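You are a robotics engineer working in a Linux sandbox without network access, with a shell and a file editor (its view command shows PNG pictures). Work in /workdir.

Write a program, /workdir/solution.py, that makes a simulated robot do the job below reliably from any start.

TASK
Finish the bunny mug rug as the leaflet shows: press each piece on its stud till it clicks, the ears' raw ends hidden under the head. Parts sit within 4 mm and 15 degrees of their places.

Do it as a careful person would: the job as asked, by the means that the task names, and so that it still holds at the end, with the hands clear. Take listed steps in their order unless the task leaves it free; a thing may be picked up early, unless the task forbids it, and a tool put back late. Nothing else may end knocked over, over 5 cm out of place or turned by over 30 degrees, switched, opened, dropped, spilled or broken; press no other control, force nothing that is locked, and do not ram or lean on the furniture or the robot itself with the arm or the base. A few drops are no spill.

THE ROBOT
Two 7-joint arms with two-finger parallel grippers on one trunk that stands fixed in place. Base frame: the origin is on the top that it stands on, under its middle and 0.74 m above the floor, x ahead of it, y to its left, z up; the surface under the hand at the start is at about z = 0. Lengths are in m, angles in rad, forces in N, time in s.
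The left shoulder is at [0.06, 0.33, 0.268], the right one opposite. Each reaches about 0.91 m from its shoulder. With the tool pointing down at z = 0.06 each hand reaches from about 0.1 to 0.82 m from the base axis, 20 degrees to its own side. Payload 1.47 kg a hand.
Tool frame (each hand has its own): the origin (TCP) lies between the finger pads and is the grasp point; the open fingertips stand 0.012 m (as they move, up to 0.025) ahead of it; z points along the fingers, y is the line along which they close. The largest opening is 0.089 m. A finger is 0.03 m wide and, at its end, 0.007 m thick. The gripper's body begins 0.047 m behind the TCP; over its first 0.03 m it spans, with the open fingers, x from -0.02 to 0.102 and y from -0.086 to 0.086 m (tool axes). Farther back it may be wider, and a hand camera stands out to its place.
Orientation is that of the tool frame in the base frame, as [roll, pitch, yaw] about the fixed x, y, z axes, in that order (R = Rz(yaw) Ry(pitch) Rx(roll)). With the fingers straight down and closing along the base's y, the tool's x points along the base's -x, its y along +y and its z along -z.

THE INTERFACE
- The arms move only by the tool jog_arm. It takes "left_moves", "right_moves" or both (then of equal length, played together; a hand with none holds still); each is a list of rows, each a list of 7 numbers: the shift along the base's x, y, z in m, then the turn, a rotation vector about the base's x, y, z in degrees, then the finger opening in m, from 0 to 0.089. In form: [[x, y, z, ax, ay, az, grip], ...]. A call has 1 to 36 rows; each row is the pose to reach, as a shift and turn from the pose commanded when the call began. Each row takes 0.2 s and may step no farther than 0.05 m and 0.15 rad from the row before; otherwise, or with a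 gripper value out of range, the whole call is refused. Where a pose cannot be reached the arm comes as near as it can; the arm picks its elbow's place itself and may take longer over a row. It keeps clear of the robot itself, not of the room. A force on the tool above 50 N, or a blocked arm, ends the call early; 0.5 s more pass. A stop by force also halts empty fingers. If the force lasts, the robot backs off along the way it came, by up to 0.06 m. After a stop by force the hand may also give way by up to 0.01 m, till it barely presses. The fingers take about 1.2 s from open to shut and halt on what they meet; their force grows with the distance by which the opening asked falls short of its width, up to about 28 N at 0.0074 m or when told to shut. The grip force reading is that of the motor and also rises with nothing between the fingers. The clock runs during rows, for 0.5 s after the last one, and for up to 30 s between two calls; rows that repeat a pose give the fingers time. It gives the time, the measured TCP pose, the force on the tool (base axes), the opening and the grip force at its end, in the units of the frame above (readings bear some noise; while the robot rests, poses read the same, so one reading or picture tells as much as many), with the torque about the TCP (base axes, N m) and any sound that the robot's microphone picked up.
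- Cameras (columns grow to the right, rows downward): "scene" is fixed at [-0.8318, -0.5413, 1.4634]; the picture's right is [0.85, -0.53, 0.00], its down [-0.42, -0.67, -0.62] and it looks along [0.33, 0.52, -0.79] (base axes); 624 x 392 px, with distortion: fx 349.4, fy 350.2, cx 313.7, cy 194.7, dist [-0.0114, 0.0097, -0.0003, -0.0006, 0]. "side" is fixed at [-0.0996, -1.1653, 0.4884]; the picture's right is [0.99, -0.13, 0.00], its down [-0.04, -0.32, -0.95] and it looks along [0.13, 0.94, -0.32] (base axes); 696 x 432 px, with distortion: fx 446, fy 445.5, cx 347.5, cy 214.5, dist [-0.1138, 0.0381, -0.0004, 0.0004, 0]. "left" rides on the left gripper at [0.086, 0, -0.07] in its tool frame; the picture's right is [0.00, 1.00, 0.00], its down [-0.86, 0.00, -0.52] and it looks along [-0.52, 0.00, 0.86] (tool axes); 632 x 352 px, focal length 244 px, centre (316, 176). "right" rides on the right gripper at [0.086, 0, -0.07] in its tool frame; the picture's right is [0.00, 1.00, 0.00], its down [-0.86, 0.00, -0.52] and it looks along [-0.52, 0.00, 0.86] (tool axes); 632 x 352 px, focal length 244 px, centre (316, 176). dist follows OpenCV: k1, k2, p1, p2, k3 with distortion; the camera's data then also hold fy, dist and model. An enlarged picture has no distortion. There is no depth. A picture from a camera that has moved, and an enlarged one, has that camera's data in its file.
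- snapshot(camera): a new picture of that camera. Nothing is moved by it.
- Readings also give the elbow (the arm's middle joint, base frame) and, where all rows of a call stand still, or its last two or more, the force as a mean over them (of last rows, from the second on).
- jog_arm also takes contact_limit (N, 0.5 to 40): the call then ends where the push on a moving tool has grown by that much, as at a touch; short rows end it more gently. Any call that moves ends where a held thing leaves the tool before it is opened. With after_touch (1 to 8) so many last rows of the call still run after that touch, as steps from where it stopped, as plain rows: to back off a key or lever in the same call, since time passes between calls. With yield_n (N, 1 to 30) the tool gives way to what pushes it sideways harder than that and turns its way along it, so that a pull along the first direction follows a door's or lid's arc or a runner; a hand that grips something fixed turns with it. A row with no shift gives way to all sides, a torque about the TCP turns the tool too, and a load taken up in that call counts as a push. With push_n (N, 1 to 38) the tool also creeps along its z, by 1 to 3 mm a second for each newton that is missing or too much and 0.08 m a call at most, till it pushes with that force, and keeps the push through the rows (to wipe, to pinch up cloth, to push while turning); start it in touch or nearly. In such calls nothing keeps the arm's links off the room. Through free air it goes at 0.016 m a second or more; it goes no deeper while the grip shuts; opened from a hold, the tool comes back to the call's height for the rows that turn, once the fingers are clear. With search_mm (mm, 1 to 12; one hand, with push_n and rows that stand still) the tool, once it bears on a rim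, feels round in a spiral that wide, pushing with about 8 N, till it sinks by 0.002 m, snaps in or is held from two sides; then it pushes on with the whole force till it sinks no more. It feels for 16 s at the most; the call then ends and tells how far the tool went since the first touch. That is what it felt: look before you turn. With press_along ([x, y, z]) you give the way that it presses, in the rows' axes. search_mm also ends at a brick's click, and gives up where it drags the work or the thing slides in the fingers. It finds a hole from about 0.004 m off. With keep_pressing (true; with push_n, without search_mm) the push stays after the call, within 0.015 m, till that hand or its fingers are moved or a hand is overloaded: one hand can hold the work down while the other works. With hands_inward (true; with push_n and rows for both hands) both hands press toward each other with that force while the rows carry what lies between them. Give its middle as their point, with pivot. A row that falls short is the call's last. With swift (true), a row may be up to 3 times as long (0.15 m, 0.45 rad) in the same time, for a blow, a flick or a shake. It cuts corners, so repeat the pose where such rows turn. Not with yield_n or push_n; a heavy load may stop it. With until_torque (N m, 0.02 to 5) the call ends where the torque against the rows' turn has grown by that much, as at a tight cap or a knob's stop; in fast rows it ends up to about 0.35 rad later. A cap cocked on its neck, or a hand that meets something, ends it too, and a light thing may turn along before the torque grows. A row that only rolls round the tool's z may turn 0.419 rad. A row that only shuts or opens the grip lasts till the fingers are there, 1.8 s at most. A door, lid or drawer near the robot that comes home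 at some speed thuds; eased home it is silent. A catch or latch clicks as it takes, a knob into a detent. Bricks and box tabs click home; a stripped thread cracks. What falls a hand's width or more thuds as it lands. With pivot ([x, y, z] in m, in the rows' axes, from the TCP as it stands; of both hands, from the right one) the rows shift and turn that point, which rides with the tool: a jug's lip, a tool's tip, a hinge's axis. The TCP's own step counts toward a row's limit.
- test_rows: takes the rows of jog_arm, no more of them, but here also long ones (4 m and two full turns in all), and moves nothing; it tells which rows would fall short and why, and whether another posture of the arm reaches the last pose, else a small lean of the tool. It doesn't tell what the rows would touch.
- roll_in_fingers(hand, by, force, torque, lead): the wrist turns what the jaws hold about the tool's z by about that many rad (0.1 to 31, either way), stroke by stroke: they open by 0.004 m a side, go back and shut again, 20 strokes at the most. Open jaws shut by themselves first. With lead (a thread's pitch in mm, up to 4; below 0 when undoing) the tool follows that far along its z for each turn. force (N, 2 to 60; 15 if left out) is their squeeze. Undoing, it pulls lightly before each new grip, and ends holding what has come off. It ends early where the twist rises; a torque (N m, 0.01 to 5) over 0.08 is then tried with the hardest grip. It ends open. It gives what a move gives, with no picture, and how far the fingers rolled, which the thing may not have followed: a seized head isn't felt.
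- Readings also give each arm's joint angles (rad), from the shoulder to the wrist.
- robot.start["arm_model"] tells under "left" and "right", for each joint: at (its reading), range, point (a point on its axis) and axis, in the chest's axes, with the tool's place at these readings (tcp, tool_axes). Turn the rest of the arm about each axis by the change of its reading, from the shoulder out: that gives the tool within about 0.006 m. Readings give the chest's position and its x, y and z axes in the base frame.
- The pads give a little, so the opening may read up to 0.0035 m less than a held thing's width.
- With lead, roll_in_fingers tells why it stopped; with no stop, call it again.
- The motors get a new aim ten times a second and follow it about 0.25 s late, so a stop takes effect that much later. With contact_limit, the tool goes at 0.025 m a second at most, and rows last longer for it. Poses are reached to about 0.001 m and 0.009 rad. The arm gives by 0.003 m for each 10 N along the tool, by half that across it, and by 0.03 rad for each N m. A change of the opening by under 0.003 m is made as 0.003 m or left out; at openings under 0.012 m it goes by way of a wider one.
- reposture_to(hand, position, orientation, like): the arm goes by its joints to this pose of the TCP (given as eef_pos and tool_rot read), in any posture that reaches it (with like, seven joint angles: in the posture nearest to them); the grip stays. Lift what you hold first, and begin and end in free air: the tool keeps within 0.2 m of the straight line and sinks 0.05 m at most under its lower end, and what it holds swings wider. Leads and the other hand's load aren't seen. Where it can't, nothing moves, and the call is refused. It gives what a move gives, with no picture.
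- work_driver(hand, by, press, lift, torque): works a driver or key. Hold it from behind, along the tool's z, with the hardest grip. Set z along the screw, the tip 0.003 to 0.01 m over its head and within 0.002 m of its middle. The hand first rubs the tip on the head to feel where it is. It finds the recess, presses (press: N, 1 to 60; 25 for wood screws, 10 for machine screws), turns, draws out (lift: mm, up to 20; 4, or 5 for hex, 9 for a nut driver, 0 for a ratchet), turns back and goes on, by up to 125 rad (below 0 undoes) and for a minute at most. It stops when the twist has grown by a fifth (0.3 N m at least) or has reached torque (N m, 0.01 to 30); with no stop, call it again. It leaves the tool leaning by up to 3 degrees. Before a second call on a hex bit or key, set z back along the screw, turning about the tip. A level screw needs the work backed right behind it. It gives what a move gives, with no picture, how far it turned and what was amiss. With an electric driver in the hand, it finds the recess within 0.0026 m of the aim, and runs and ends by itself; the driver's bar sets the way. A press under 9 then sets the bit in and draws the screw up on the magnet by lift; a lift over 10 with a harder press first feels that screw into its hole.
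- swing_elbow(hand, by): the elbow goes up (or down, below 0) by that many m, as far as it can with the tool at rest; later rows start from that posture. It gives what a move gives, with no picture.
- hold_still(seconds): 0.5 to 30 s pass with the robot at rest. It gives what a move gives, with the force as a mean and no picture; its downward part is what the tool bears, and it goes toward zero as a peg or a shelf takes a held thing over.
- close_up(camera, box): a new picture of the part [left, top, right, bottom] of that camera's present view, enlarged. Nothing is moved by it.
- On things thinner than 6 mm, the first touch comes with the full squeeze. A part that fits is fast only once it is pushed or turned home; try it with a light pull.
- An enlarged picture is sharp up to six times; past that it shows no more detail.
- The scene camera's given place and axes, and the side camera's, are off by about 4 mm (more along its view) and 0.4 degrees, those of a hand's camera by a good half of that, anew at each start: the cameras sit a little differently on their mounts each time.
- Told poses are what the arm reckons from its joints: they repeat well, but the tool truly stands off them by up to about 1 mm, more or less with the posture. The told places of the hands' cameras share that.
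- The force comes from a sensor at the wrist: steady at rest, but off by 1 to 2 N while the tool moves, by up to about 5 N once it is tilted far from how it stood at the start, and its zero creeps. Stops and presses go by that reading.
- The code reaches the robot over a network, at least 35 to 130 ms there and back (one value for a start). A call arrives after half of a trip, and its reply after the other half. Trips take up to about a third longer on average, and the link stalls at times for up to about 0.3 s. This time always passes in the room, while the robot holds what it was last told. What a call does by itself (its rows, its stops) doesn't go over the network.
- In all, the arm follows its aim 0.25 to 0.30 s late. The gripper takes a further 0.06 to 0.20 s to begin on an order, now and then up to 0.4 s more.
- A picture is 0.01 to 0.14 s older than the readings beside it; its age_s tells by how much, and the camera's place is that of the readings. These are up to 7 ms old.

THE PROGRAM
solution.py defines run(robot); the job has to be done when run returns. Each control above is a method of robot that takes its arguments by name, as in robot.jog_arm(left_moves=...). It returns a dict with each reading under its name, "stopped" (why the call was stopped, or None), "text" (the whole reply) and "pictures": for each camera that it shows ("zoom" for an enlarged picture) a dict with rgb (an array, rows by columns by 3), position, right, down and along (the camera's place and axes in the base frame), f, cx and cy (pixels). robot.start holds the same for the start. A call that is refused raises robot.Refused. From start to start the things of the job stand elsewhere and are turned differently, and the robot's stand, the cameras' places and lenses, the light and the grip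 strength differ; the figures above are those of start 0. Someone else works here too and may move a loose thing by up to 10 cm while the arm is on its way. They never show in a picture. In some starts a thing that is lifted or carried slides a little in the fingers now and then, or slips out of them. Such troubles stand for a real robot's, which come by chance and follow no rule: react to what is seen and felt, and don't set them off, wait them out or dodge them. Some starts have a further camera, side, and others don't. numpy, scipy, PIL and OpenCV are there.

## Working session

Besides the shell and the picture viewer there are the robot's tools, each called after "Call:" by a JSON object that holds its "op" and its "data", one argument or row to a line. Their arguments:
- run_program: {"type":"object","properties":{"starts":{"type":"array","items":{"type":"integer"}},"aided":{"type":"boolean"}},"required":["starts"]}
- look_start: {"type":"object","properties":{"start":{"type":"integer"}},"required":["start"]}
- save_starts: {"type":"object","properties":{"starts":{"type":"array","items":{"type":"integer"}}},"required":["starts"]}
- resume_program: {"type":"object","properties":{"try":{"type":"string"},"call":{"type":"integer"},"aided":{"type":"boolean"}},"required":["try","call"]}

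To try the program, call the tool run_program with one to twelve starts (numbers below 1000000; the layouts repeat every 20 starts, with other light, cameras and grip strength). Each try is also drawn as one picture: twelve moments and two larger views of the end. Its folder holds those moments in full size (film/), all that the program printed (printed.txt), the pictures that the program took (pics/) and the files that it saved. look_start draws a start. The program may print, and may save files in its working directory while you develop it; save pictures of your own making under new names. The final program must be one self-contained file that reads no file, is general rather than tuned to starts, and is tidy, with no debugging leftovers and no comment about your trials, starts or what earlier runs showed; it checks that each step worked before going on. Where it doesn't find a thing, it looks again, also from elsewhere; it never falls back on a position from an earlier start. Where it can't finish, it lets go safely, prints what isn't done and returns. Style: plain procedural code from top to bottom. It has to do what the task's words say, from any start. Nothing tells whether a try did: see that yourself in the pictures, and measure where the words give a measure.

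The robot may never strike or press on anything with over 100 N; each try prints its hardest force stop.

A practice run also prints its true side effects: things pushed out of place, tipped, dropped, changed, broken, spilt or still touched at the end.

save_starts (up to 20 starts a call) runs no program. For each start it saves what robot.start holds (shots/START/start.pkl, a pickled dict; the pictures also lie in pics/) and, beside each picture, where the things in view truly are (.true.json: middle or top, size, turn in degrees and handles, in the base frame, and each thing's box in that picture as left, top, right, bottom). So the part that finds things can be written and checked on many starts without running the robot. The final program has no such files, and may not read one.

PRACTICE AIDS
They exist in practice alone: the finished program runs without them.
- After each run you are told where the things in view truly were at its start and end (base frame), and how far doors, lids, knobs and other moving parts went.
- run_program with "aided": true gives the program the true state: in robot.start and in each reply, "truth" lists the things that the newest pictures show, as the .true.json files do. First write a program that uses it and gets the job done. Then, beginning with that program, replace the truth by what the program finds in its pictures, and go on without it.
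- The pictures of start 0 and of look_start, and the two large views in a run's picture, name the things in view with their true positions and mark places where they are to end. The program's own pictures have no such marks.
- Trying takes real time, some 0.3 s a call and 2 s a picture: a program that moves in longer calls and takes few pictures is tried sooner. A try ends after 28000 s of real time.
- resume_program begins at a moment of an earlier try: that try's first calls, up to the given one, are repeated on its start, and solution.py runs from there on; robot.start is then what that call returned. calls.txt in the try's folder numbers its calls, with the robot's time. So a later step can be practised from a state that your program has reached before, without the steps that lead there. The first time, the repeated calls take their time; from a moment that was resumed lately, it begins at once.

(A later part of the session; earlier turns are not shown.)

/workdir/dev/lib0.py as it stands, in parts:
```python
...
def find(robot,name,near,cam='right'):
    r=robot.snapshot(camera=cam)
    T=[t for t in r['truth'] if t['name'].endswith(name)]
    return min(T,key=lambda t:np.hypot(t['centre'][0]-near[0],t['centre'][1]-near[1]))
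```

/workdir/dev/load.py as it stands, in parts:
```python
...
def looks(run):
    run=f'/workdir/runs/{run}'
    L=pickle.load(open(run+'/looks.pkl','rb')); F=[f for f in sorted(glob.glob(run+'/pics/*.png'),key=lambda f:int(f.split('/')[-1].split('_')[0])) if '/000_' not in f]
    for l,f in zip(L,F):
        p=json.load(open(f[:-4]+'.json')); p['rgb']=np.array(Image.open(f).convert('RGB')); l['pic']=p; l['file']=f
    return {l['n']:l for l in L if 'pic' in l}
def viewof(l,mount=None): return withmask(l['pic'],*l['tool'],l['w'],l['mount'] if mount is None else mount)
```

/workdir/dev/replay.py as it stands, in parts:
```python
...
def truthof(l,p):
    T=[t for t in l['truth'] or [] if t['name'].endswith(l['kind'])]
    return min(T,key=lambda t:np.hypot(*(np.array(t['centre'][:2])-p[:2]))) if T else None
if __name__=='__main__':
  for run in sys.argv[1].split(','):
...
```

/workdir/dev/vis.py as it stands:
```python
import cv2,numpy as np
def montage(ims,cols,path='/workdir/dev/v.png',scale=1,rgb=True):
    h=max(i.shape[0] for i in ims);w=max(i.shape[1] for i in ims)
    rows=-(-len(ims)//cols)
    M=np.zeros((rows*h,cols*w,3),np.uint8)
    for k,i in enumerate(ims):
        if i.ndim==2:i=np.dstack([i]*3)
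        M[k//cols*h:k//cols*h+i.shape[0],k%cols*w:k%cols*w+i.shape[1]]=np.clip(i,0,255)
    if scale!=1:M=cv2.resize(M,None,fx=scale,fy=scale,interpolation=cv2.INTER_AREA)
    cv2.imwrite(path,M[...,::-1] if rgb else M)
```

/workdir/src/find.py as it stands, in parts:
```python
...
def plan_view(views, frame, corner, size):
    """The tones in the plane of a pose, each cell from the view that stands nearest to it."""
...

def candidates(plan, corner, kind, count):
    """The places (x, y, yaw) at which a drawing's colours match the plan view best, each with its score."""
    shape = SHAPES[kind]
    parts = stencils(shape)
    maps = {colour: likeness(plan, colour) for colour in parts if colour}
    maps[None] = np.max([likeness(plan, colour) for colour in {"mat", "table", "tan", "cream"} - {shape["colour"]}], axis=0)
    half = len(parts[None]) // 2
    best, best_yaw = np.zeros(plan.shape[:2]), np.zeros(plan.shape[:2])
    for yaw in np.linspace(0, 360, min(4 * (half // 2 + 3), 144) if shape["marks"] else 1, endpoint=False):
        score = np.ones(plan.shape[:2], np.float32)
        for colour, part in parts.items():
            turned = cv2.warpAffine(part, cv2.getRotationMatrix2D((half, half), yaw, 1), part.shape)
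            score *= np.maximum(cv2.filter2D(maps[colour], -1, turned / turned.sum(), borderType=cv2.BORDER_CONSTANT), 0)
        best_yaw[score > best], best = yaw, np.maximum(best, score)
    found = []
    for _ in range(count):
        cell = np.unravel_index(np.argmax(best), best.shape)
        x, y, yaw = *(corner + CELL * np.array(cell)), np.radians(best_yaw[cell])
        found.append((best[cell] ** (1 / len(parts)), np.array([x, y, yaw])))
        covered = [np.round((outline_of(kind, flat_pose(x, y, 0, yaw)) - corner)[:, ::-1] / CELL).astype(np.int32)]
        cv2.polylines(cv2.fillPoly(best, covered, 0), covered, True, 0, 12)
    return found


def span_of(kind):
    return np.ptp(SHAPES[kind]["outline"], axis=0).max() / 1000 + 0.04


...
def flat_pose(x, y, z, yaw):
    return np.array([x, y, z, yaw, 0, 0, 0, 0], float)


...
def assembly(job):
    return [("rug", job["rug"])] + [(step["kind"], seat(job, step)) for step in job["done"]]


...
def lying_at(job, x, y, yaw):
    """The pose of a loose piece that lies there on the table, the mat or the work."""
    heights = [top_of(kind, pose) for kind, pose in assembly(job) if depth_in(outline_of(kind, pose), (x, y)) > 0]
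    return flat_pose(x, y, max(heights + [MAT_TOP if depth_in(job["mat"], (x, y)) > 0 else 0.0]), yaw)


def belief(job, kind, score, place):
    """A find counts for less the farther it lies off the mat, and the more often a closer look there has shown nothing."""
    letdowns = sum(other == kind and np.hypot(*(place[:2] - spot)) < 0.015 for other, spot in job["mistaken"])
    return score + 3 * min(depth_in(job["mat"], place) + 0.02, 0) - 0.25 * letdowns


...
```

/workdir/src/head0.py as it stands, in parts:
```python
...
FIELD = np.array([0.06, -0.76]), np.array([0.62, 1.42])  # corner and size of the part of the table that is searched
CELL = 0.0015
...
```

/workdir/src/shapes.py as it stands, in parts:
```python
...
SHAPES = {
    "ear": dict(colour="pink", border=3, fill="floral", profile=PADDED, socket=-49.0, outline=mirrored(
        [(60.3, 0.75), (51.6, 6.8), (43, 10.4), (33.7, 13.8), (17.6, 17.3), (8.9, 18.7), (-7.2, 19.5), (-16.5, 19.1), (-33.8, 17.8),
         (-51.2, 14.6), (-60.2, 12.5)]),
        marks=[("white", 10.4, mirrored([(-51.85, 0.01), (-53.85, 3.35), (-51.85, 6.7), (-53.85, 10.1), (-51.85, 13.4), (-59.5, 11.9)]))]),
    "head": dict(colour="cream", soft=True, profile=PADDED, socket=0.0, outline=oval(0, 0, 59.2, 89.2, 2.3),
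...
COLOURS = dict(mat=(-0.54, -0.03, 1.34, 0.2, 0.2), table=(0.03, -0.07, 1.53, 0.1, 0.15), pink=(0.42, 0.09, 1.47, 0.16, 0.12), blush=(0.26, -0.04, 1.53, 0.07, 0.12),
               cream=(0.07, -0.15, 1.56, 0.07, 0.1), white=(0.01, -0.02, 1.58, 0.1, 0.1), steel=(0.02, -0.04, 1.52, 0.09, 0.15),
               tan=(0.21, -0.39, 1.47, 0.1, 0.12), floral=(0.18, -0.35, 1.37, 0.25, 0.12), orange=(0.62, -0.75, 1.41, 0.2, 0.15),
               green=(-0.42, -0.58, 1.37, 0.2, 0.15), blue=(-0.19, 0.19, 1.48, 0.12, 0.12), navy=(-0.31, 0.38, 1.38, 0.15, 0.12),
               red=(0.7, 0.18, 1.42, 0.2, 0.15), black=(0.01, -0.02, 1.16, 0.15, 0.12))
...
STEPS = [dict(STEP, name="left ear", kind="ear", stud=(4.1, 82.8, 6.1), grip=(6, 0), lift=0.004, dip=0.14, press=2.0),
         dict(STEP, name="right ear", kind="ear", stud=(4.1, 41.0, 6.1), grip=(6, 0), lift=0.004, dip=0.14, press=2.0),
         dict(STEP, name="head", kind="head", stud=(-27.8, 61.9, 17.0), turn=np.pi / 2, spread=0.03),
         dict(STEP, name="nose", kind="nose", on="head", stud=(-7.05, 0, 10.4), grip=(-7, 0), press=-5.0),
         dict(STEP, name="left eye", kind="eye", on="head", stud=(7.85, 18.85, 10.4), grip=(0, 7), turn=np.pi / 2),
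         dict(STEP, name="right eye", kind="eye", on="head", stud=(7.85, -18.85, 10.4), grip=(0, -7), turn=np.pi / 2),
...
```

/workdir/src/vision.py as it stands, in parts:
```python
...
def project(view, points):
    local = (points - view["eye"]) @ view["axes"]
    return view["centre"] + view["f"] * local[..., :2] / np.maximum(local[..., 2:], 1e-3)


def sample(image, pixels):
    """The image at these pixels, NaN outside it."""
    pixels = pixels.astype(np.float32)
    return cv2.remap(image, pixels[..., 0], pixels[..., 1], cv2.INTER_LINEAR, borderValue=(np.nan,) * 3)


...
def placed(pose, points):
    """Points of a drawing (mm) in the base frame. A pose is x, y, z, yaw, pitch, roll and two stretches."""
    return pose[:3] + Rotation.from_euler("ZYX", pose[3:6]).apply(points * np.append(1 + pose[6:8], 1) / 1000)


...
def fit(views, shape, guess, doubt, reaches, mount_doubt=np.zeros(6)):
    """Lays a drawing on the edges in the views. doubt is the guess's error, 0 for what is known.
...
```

View /workdir/dev/v.png

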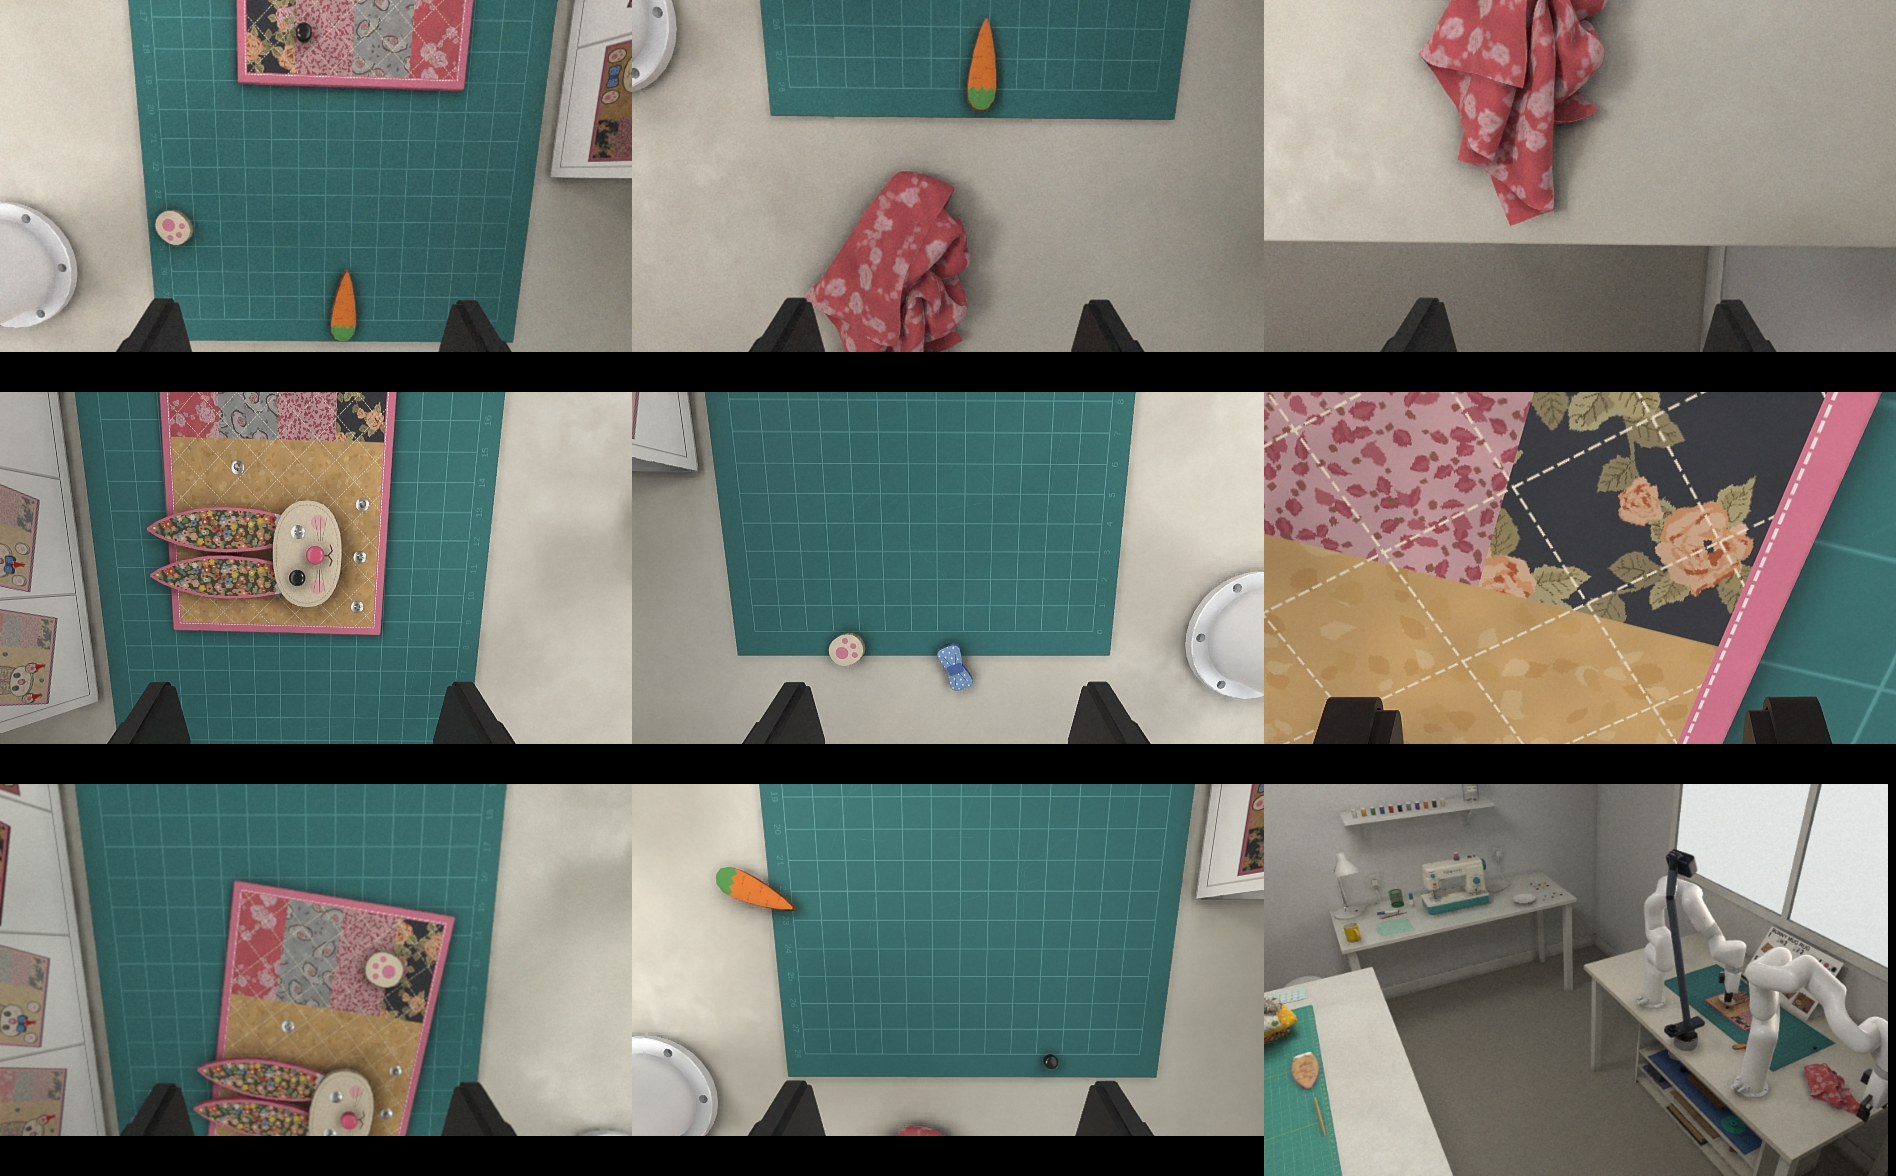

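```bash
cd /workdir && f(){ ./lg $1 $2 $3 | grep -v "^ *[0-9]* \(STEP\|->\|approach\)" | sed 's/ mat \[[^]]*\] \[[^]]*\]//; s/; the commanded.*//; s/F\[[^ ]* [^ ]* \([^ ]*\)\]/Fz\1/' | cut -c1-125 | grep -v reposture; }; f 025_start16 1451 1590 | head -32; echo; f 025_start18 772 880 | head -50; echo; f 025_start18 1545 1730 | grep -v " see \|seat" | head -40
```

```text
1451 DROP carrot [320. -118. 46. -20.] rug [257. -81.] T(373,-157,z3,y-33,t10)
1479 SURVEY True rug [253.7 -86.5 3. 351.9] bow(540,254) paw(280,-410) paw(159,-47) carrot(376,-158) eye(286,-243) eye(230,-2
1483 locate carrot [-3.7 0.7 0.1 0.8 2.4 -2.1] @ [376 -158 3 328] s0.80 m 48 T(373,-157,z3,y-33,t10)
1483 grasp right SHIFT r0.357 wrist-60 lean-0.00 W24.6
1485 lower left [-0.4 0.3 -0.1] Fz-1.2 w34.7 g0.1
1488 pick True Fz-1.4 w18.7 g12.9
1493 lower left [-0.1 -0.2 1.] Fz-1.1 w18.7 g12.3
1495 put down [381.2 -160.2 3. -91.2]
1499 locate carrot [1.3 -0.7 0.2 -0.8 1.6 0.] @ [381 -160 3 -91] s0.88 m 73 T(381,-160,z3,y-92,t0)
1499 grasp right fits r0.358 wrist-118 lean-0.00 W24.9
1501 lower left [0.1 0.2 0.1] Fz-1. w35.1 g0.1
1503 see carrot [1.1 -0.7 0. 0.2 0.3 0.] @ [382 -161 3 -92] m 59 T(383,-160,z3,y-91,t0)
1505 pick True Fz-1.2 w19.1 g12.2
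1509 see rug [2.1 2.9 2.4 -0.7 -0.2 0.1] @ [254 -87 3 352] m 41 T(255,-86,z3,y-9,t2)
1510 see carrot [-0.4 -1.8 -0.1 0.1 -0.7 -0.] @ [283 -103 46 -8] m 78 T(280,-104,z46,y-8,t0)
1513 see carrot [0.9 0.2 -0. 0.1] @ [283 -100 25 -9] m 75 T(281,-99,z25,y-8,t0)
1515 lower left [0.6 0.1 9.1] Fz-0.6 w19.1 g12.4
1519 lower left [0.2 -0. 2.5] Fz-0.6 w19.1 g12.9
1521 put down [411.2 -144.9 3. -8.8]
1524 locate carrot [-0.7 -0.3 0.1 0.9 1.1 0.3] @ [411 -145 3 -9] s0.88 m 74 T(409,-145,z3,y-8,t0)
1524 grasp right fits r0.406 wrist-35 lean-0.00 W24.9
1526 lower left [-0.1 0.7 0.8] Fz-1.1 w34.7 g0.0
1528 see carrot [0.1 0.2 0. -0.1 -0. -0.] @ [410 -145 3 -8] m 60 T(409,-145,z3,y-8,t0)
1530 pick True Fz-1.5 w19.1 g12.8
1535 see carrot [-0. -0.1 -0.1 -0. -0.4 -0.] @ [284 -99 46 -9] m 77 T(283,-98,z46,y-8,t0)
1538 see carrot [0.8 -0.3 -0. 0.1 0.2 0.] @ [285 -97 28 -9] m 64 T(283,-97,z27,y-8,t0)
1541 lower left [-0.1 -0. 6.4] Fz-0.9 w19.1 g12.6
1546 see carrot [-1.6 1.4 0. -2.3 -1.2 -2.8] @ [285 -97 15 351] m 71 T(283,-95,z14,y-11,t12)
1546 press_home False
1550 locate carrot [0.4 -0.5 2. 0.1 -1.5 -8.2] @ [284 -96 15 349] s0.81 m 80 T(283,-95,z14,y-11,t12)
1550 grasp right SHIFT r0.324 wrist-57 lean-0.00 W24.6
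1552 lower left [0.5 0.1 0.4] Fz-0.4 w34.3 g0.1

772 DROP eye [332. 126. 48. -27.] rug [382. 74.] T(316,115,z8,y50,t90)
799 SURVEY True rug [384.9 76.3 3. 0.4] eye(456,-292) eye(318,115) carrot(189,-133) bow(528,240) paw(246,-231) paw(518,349)
802 locate eye [-1.2 -0.7 0.1 0. -0.2 -0.2] @ [318 115 9 0] s0.49 m 48 T(316,115,z8,y50,t90)
802 grasp left SHIFT r0.334 wrist-125 lean0.35 W13.5
804 lower left [0.2 0.2 0.2] Fz-0.6 w23.2 g0.0
807 pick True Fz-0.9 w16.4 g28.3
811 lower left [0.3 0.3 0.5] Fz0. w16.4 g28.2
813 put down [241.5 108.3 3. 0.6]
817 locate eye [0.7 -0.4 -0. 0. 0.4 -0.3] @ [241 108 3 1] s0.74 m 43 T(241,108,z0,y55,t90)
817 grasp left fits r0.283 wrist52 lean-0.00 W13.4
819 lower left [-0.3 0.1 -0.4] Fz-0.6 w23.2 g0.1
821 see eye [-0.4 0.1 0. 0. 0. -0.] @ [242 108 3 91] m 47 T(241,108,z1,y55,t91)
823 pick True Fz-0.7 w15.2 g27.6
827 see eye [-0.2 2.8 0. 0. 0. -0.] @ [365 157 47 0] m 52 T(365,157,z45,y-35,t90)
831 lower left [0.1 -0.4 1.1] Fz-0.1 w15.2 g28.2
833 put down [361.4 242.6 3. 0.3]
836 locate eye [1.6 -3.4 0. 0. 0.1 0.3] @ [361 243 3 0] s0.72 m 43 T(361,240,z0,y-33,t90)
836 grasp left fits r0.314 wrist-74 lean-0.00 W13.4
838 lower left [0.9 0.2 -0.3] Fz-0.6 w22.8 g0.0
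840 see eye [0.2 4.2 0. 0. 0. -0.] @ [363 239 3 0] m 50 T(364,238,z1,y1,t90)
842 pick True Fz-0.9 w9.6 g18.8
846 see eye [1. -4. -0. 0. 0. 0.] @ [364 157 48 0] m 57 T(365,153,z45,y0,t90)
850 lower left [0.2 -0.4 1.9] Fz-0.1 w9.6 g18.1
852 put down [361.6 242.5 3. 0.3]
855 locate eye [-1.6 -7.5 0. 0. -0.2 -0.3] @ [362 243 3 0] s0.69 m 44 T(361,235,z0,y-179,t90)
855 grasp left fits r0.313 wrist-73 lean-0.00 W13.4
857 lower left [0.2 0.2 -0.1] Fz-0.3 w22.8 g0.1
859 see eye [0.3 1.3 0. 0. 0. -0.] @ [360 235 3 0] m 50 T(360,235,z0,y179,t89)
861 pick True Fz-0.9 w9.2 g19.1
865 see eye [-0. -0.8 -0. 0. -0. 0.] @ [365 157 47 0] m 43 T(365,156,z45,y-180,t90)
868 see eye [0.6 0.2 -0. 0. 0. -0.] @ [365 157 44 1] m 55 T(365,157,z41,y-180,t89)
871 lower left [0.4 -0.4 6.3] Fz0.3 w9.2 g18.8
876 see eye None @ [364 156 32 1] m 18 T(364,145,z28,y-170,t90)
876 press_home False
876 GAVE UP left eye
880 locate eye [1.4 -13.3 0.9 0. -0.6 -0.7] @ [364 156 31 1] s0.66 m 50 T(364,145,z28,y-170,t90)

1545 DROP bow [386. 241. 45. -82.] rug [355. 173.] T(404,242,z20,y81,t0)
1572 SURVEY True rug [357.6 172.9 3. 351.2] eye(459,-294) eye(351,272) bow(408,245) paw(336,272)
1580 locate bow None @ [408 245 19 263] s0.42 m 21 T(404,242,z20,y81,t0)
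1607 SURVEY True rug [357.1 172.2 3. 351.3] eye(456,-292) eye(291,124) bow(618,214) paw(336,266)
1638 SURVEY True rug [357.6 172.8 3. 351.1] eye(458,-294) eye(291,124) bow(618,404) paw(336,266)
1666 SURVEY True rug [357.2 172.2 3. 351.3] eye(458,-292) eye(351,266) bow(618,203) paw(336,268)
1698 SURVEY True rug [357.4 172.9 3. 351.2] eye(459,-295) eye(291,125) bow(408,242) paw(336,269)
1701 locate bow [-2.4 0.2 0.6 -2.5 5.7 -0.3] @ [408 242 20 256] s0.43 m 44 T(404,242,z20,y81,t0)
1701 grasp left SHIFT r0.357 wrist-2 lean-0.00 W22.2
1703 lower left [0.5 0.2 -0.1] Fz-1.2 w31.6 g0.1
1706 pick True Fz-1.3 w23.2 g28.3
1711 lower left [-0.2 -0.1 2.1] Fz-0.3 w23.2 g28.1
1713 put down [407.7 348.3 3. -106.3]
1716 locate bow [0.1 1.1 0.1 0.3 -0.7 -0.8] @ [408 348 3 -106] s0.88 m 84 T(406,350,z3,y74,t0)
1716 grasp left fits r0.347 wrist71 lean-0.00 W47.4
1718 lower left [1.1 -0.5 -0.2] Fz-1.1 w57.6 g0.1
1722 pick True Fz-1.3 w47.6 g25.5
1725 DROP bow [303. 246. 45. -9.] rug [357. 173.] T(321,284,z8,y-31,t59)
```

```bash
cd /workdir && cat > dev/surveys.py <<'E'
# collects the surveys of logged runs with their truth
exec(open('/workdir/dev/load.py').read())
import re
def surveys(run):
    L=looks(run); log=open(f'/workdir/runs/{run}/log.txt').read().splitlines()
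    done=[];step=None;out=[];cal=None;seen=set()
    for l in log:
        w=l.split()
        if len(w)<2 or not w[0].isdigit(): continue
        n=int(w[0])
        if w[1]=='STEP': step=next(s for s in STEPS if s['name']==' '.join(w[2:]))
        if w[1]=='->' and w[2]=='True': done.append(step)
        if w[1]=='cal' and cal is None:
            ks=[k for k in L if k<=n][-4:]; v=np.array(re.findall(r'\[([^\]]*)\]',l)[0].split(),float); m=np.array(re.findall(r'\[([^\]]*)\]',l)[1].split(),float)/1000
            cal=([viewof(L[k],m) for k in ks],flat_pose(*v[:3]/1000,np.radians(v[3])))
        if w[1]=='SURVEY':
            ks=[k for k in L if k<=n][-6:]
            T={}
            for k in ks:
                for t in L[k]['truth'] or []:
                    kind=t['name'].split()[-1]
                    if kind in SHAPES and not any(kk[0]==kind and np.hypot(kk[1]-t['centre'][0],kk[2]-t['centre'][1])<0.005 for kk in T): T[kind,*t['centre'][:2]]=t
            B=re.findall(r'\[([^\]]*)\]',l); v=np.array(B[0].split(),float); lo,hi=(np.array(b.split(),float)/1000 for b in B[1:3])
            job=dict(done=list(done),rug=flat_pose(*v[:3]/1000,np.radians(v[3])),mat=np.array([lo,[hi[0],lo[1]],hi,[lo[0],hi[1]]]),leaflet=hi[0]+0.01,mistaken=[])
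            out.append(dict(run=run,n=n,views=[viewof(L[k]) for k in ks],job=job,truth=list(T.values()),step=step,cal=cal))
    return out
E
cat > dev/t32.py <<'E'
exec(open('/workdir/dev/surveys.py').read())
src=open('/workdir/src/find.py').read()
def variant(a,b):
    s=src[src.index('def candidates'):src.index('def span_of')]; assert a in s
    g=dict(globals()); exec(s.replace(a,b),g); return g['candidates']
c1=variant('{"mat", "table", "tan", "cream"}','{"mat", "table", "tan", "cream","floral"}')
c2=variant('    half = len(parts[None]) // 2','    maps[None]=np.maximum(maps[None],0.3*(1-maps[shape["colour"]]))\n    half = len(parts[None]) // 2')
PC=np.array([-0.1,-0.135]); PS=np.array([0.2,0.102])
def blur(a,s): return cv2.GaussianBlur(a,(0,0),s)
def painted(job,ref,view):
    rows,cols=ref.shape[:2]
    cells=np.array([(0,0),(rows,0),(rows,cols),(0,cols)],np.float32)
    corners=project(view,placed(job['rug'],np.pad(1000*(PC+CELL*cells),((0,0),(0,1)),constant_values=6))).astype(np.float32)
    warp=cv2.getPerspectiveTransform(cells[:,::-1].copy(),corners)
    now=cv2.warpPerspective(view['tones'],warp,(cols,rows),flags=cv2.WARP_INVERSE_MAP|cv2.INTER_LINEAR,borderValue=(np.nan,)*3)
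    change=blur(now-ref,SIG)
    if not np.isfinite(change).any(): return view
    same=(np.linalg.norm(change-np.nanmedian(change,axis=(0,1)),axis=-1)<TH).astype(np.uint8)
    same=cv2.warpPerspective(same,warp,view['tones'].shape[1::-1])
    return dict(view,tones=np.where(same[...,None]>0,np.float32(COLOURS['tan'][:3]),view['tones']))
SIG,TH=1.5,0.15
def ev(s):
    job=s['job']; kind=s['step']['kind']; corner,size=FIELD
    taken=[p[:2] for o,p in assembly(job) if o==kind]
    T=[t for t in s['truth'] if t['name'].endswith(kind) and all(np.hypot(*(np.array(t['centre'][:2])-p))>0.008 for p in taken)]
    if not T: return None
    ref=plan_view(s['cal'][0],s['cal'][1]+0.006*np.eye(8)[2],PC,PS)
    res=[]
    for views,cs in((s['views'],(candidates,c2)),([painted(job,ref,v) for v in s['views']],(candidates,c1,c2))):
        plan=plan_view(views,flat_pose(0,0,0.012,0),corner,size); plan[int((job['leaflet']+0.03-corner[0])/CELL):]=np.nan
        for c in cs:
            F=[(belief(job,kind,sc,p),p) for sc,p in c(plan,corner,kind,8) if all(np.hypot(*(p[:2]-q))>0.012 for q in taken)]
            near=lambda p,t:np.hypot(*(p[:2]-t['centre'][:2]))<0.016
            tr=min(max([b for b,p in F if near(p,t)],default=0) for t in T); fa=max([b for b,p in F if not any(near(p,t) for t in T)],default=0)
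            res.append((tr,fa))
    return s['run'][-2:],s['n'],kind,[(t['centre'][:2]-job['rug'][:2],t['tilt']) for t in T],res
if __name__=='__main__':
    from multiprocessing import Pool
    S=[s for r in sys.argv[1].split(',') for s in surveys(r) if s['cal']]
    def f(i): return ev(S[i])
    with Pool(6) as P: R=[r for r in P.map(f,range(len(S))) if r]
    M=np.array([[a-b for a,b in r[4]] for r in R]); print(len(R),(M<0).sum(0),(M<0.1).sum(0))
    for r,m in zip(R,M):
        if m.min()<0.1: print(*r[:3],' '.join(f"{a:.2f}/{b:.2f}" for a,b in r[4]),[(*map(int,p*1000),t) for p,t in r[3]])
E
nproc; time OMP_NUM_THREADS=1 python3 dev/t32.py 025_start0,025_start16,025_start17,025_start18,024_start13 2>&1 | grep -v Warn
```

```text
2
Still running in the background as job /tmp/bash_jobs.1000/73a6085fdb06 (pid 5139).
```

```bash
cat /tmp/bash_jobs.1000/73a6085fdb06/stdout | cut -c1-120; cat /tmp/bash_jobs.1000/73a6085fdb06/stderr | tail -4
```

```text
2
98 [16 12 10 11  9] [26 24 14 14 15]
t0 504 head 0.00/0.42 0.00/0.44 0.00/0.42 0.00/0.43 0.00/0.44 [(-293, -736, 20), (-71, -566, 17)]
t0 535 head 0.00/0.42 0.01/0.43 0.00/0.42 -0.02/0.42 0.01/0.43 [(-72, -566, 17)]
t0 571 head -0.01/0.36 0.09/0.36 -0.01/0.36 0.07/0.36 0.09/0.36 [(-71, -566, 17)]
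t0 599 head 0.01/0.41 0.11/0.41 0.01/0.41 0.08/0.41 0.11/0.41 [(-71, -566, 17)]
16 1060 eye 0.00/0.66 0.00/0.69 0.00/0.66 0.00/0.68 0.00/0.69 [(-25, 52, 178), (13, -168, 0)]
16 1265 paw 0.51/0.51 0.52/0.52 0.51/0.51 0.51/0.52 0.52/0.52 [(-23, 140, 1), (22, -326, 0)]
16 1295 paw 0.51/0.50 0.53/0.51 0.51/0.50 0.52/0.51 0.53/0.51 [(-23, 140, 1), (22, -326, 0)]
16 1330 paw 0.51/0.49 0.52/0.50 0.51/0.49 0.51/0.50 0.52/0.50 [(-23, 138, 1), (22, -328, 0)]
16 1362 paw 0.51/0.51 0.52/0.51 0.51/0.51 0.52/0.52 0.52/0.51 [(-23, 138, 1), (22, -328, 0)]
17 331 ear 0.54/0.46 0.58/0.47 0.61/0.46 0.63/0.49 0.61/0.47 [(65, -57, 0)]
17 637 nose 0.58/0.53 0.65/0.55 0.90/0.59 0.90/0.60 0.90/0.60 [(-2, -87, 0)]
17 911 eye 0.00/0.47 0.44/0.47 0.77/0.58 0.77/0.64 0.77/0.61 [(-42, -94, 0)]
17 942 eye 0.00/0.44 0.42/0.46 0.74/0.44 0.74/0.45 0.74/0.44 [(-43, -94, 0)]
17 974 eye 0.00/0.42 0.41/0.45 0.72/0.39 0.72/0.40 0.72/0.39 [(-43, -94, 0)]
17 1013 eye 0.00/0.43 0.42/0.46 0.75/0.40 0.75/0.41 0.75/0.40 [(-43, -94, 0)]
17 1045 eye 0.00/0.41 0.43/0.46 0.74/0.39 0.74/0.40 0.74/0.39 [(-42, -94, 0)]
17 1077 eye 0.00/0.43 0.44/0.50 0.78/0.38 0.78/0.38 0.78/0.38 [(-43, -94, 0)]
17 1348 paw 0.52/0.50 0.56/0.50 0.61/0.50 0.62/0.52 0.64/0.50 [(-81, -115, 0)]
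17 1403 paw 0.51/0.50 0.57/0.50 0.67/0.50 0.68/0.50 0.68/0.50 [(-82, -83, 0)]
18 714 eye 0.49/0.43 0.49/0.47 0.49/-0.46 0.55/-0.44 0.49/-0.19 [(-56, 25, 90), (77, -366, 0)]
18 799 eye 0.52/0.43 0.53/0.46 0.52/-0.45 0.64/-0.42 0.53/0.46 [(74, -368, 0), (-68, 38, 90)]
18 1241 paw 0.39/0.51 0.53/0.51 0.48/0.51 0.48/0.51 0.48/0.51 [(-56, -69, 0)]
18 1273 paw 0.39/0.50 0.53/0.50 0.48/0.50 0.48/0.51 0.48/0.50 [(-57, -70, 0)]
18 1304 paw 0.00/0.52 0.52/0.52 0.49/0.52 0.49/0.52 0.49/0.52 [(-56, -69, 0)]
13 234 head 0.00/0.39 0.00/0.41 0.00/0.39 0.00/0.40 0.00/0.41 [(-36, 193, 17)]
13 265 head 0.48/0.40 0.49/0.43 0.48/0.40 0.49/0.40 0.49/0.43 [(-35, 193, 17)]

real	10m31.052s
user	20m28.968s
sys	0m2.675s
```

```bash
cd /workdir && cat > dev/t33.py <<'E'
exec(open('/workdir/dev/t32.py').read().split('def ev(s)')[0])
def ev(s):
    job=s['job']; kind=s['step']['kind']; corner,size=FIELD
    taken=[p[:2] for o,p in assembly(job) if o==kind]
    T=[t for t in s['truth'] if t['name'].endswith(kind) and all(np.hypot(*(np.array(t['centre'][:2])-p))>0.008 for p in taken)]
    if not T: return None
    views=s['views']
    plan=plan_view(views,flat_pose(0,0,0.012,0),corner,size); plan[int((job['leaflet']+0.03-corner[0])/CELL):]=np.nan
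    out=[]
    for sc,p in c2(plan,corner,kind,10):
        if any(np.hypot(*(p[:2]-q))<0.012 for q in taken): continue
        g=lying_at(job,*p); ms=[]
        order=sorted(views,key=lambda v:np.linalg.norm(v['eye']-g[:3]))[:2]
        for v in order:
            gg=g.copy(); gg[:2]+=(v['eye'][:2]-g[:2])*(g[2]-0.003)/v['eye'][2]
            ms.append(fit([v],SHAPES[kind],gg,np.array([.003,.003,.002,.08*bool(SHAPES[kind]['marks']),.08,.08,0,0]),(5,2.5,1.2,.8))[1])
        t=[t for t in T if np.hypot(*(p[:2]-t['centre'][:2]))<0.016]
        out.append((t[0]['tilt'] if t else -1,sc,belief(job,kind,sc,p),*ms,*((p[:2]-job['rug'][:2])*1000)))
    return s['run'][-2:],s['n'],kind,len(T),out
from multiprocessing import Pool
S=[s for r in sys.argv[1].split(',') for s in surveys(r)]
def f(i): return ev(S[i])
with Pool(2) as P: R=[r for r in P.map(f,range(len(S))) if r]
pickle.dump(R,open('/workdir/dev/t33.pkl','wb'))
E
time OMP_NUM_THREADS=1 python3 dev/t33.py 025_start0,025_start16,025_start17,025_start18,024_start13 2>&1 | grep -v Warn; python3 - <<'E'
import pickle,numpy as np
R=pickle.load(open('/workdir/dev/t33.pkl','rb'))
for kind in ('ear','head','nose','eye','paw','carrot','bow'):
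    A=np.array([o for r in R if r[2]==kind for o in r[4]]); t=A[:,0]>=0; m=A[:,3:5].max(1)
    print(kind,'true',t.sum(),np.percentile(m[t],[0,10,50]).round(2),'false',np.percentile(m[~t],[50,90,100]).round(2))
for w in (0,0.5,1,2):
    bad=[]
    for r in R:
        A=np.array(r[4]); s=A[:,2]+w*A[:,3:5].max(1); t=A[:,0]>=0
        if t.sum()<r[3] or s[t].min()<s[~t].max()+0.03: bad.append((r[0],r[1],r[2]))
    print(w,len(bad),bad if w>=1 else '')
E
```

```text
multiprocessing.pool.RemoteTraceback: 
"""
Traceback (most recent call last):
  File "/workdir/dev/t33.py", line 22, in f
    def f(i): return ev(S[i])
                     ~~^^^^^^
  File "/workdir/dev/t33.py", line 3, in ev
    job=s['job']; kind=s['step']['kind']; corner,size=FIELD
                       ~~~~~~~~~^^^^^^^^
TypeError: 'NoneType' object is not subscriptable
"""

The above exception was the direct cause of the following exception:

Traceback (most recent call last):
  File "/workdir/dev/t33.py", line 23, in <module>
    with Pool(2) as P: R=[r for r in P.map(f,range(len(S))) if r]
                                     ~~~~~^^^^^^^^^^^^^^^^^
TypeError: 'NoneType' object is not subscriptable
real	1m30.501s
user	2m16.830s
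sys	0m3.102s
Traceback (most recent call last):
  File "<stdin>", line 2, in <module>
FileNotFoundError: [Errno 2] No such file or directory: '/workdir/dev/t33.pkl'
```

```bash
cd /workdir && sed -i "s/for s in surveys(r)\]/for s in surveys(r) if s['step']]/" dev/t33.py; cat > dev/t33b.py <<'E'
import pickle,numpy as np
R=pickle.load(open('/workdir/dev/t33.pkl','rb'))
for kind in ('ear','head','nose','eye','paw','carrot','bow'):
    A=np.array([o for r in R if r[2]==kind for o in r[4]]); t=A[:,0]>=0; m=A[:,3:5].max(1)
    print(kind,'true',t.sum(),np.percentile(m[t],[0,10,50]).round(2),'false',np.percentile(m[~t],[50,90,100]).round(2))
for w in (0,0.5,1,2):
    bad=[]
    for r in R:
        A=np.array(r[4]); s=A[:,2]+w*A[:,3:5].max(1); t=A[:,0]>=0
        if t.sum()<r[3] or s[t].min()<s[~t].max()+0.03: bad.append((r[0],r[1],r[2]))
    print(w,len(bad),bad if w==1 else '')
E
time OMP_NUM_THREADS=1 python3 dev/t33.py 025_start0,025_start16,025_start17,025_start18,024_start13 2>&1 | grep -v Warn; python3 dev/t33b.py
```

```text
ear true 25 [0.53 0.6  0.77] false [0.14 0.19 0.36]
head true 14 [0.33 0.35 0.64] false [0.04 0.06 0.32]
nose true 6 [0.76 0.79 0.93] false [0.26 0.33 0.38]
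eye true 31 [0.27 0.33 0.56] false [0.24 0.43 0.63]
paw true 28 [0.41 0.44 0.6 ] false [0.1  0.18 0.24]
carrot true 9 [0.35 0.42 0.48] false [0.   0.15 0.2 ]
bow true 14 [0.36 0.44 0.57] false [0.   0.07 0.16]
0 19 
0.5 11 
1 9 [('t0', 504, 'head'), ('t0', 535, 'head'), ('16', 1060, 'eye'), ('17', 911, 'eye'), ('17', 942, 'eye'), ('17', 1013, 'eye'), ('18', 714, 'eye'), ('18', 799, 'eye'), ('13', 234, 'head')]
2 9 
real	2m55.319s
user	5m7.481s
sys	0m2.654s
```

```bash
cd /workdir && cat > dev/t34.py <<'E'
exec(open('/workdir/dev/replay.py').read().split("if __name__")[0])
from collections import defaultdict
R=defaultdict(list); ims=defaultdict(list)
for run in sorted(os.listdir('/workdir/runs')):
  if run[:3] not in('022','023','024','025'): continue
  for n,l in looks(run).items():
    if l.get('kind') not in('eye','nose') or not l.get('coarse') or l['found'] is None: continue
    p=l['found']; t=truthof(l,p)
    if t is None or np.hypot(*(p[:2]-t['centre'][:2]))>0.006: continue
    st='up' if t['tilt']<10 else 'down' if t['tilt']>170 else 'side' if abs(t['tilt']-90)<10 else 'odd'
    v=viewof(l); r=np.ptp(SHAPES[l['kind']]['outline'])/2
    g=np.mgrid[-1:1:21j,-1:1:21j].reshape(2,-1).T; g=g[np.hypot(*g.T)<=1]*(r-1.6)
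    T=sample(v['tones'],project(v,placed(p,np.pad(g,((0,0),(0,1)),constant_values=10.2)))[None])[0]
    b=T[:,2]*10/3
    R[l['kind'],st].append((b.std(),b.max()-np.median(b)))
    c=project(v,p[:3]+[0,0,.005]).astype(int); 
    if len(ims[l['kind'],st])<16 and 70<c[1]<282: ims[l['kind'],st].append(l['pic']['rgb'][c[1]-70:c[1]+70,c[0]-59:c[0]+59])
for k,v in sorted(R.items()): print(k,len(v),np.percentile(v,[0,10,50,100],axis=0).T.round(3).tolist())
rows=[np.hstack(v+[np.zeros((140,118,3),np.uint8)]*(16-len(v))) for k,v in sorted(ims.items())]
Image.fromarray(np.vstack(rows)).save('/workdir/dev/v.png')
E
sed -i '1a import os' dev/t34.py; python3 dev/t34.py
```

```text
('eye', 'down') 7 [[0.012, 0.017, 0.03, 0.074], [0.05, 0.061, 0.126, 0.519]]
('eye', 'odd') 2 [[0.222, 0.227, 0.249, 0.276], [1.383, 1.384, 1.386, 1.388]]
('eye', 'side') 15 [[0.256, 0.265, 0.293, 0.343], [1.123, 1.154, 1.361, 1.562]]
('eye', 'up') 41 [[0.187, 0.197, 0.24, 0.387], [0.413, 0.836, 1.199, 1.584]]
('nose', 'odd') 1 [[0.064, 0.064, 0.064, 0.064], [0.362, 0.362, 0.362, 0.362]]
('nose', 'up') 35 [[0.043, 0.05, 0.066, 0.113], [0.174, 0.254, 0.338, 0.477]]
```

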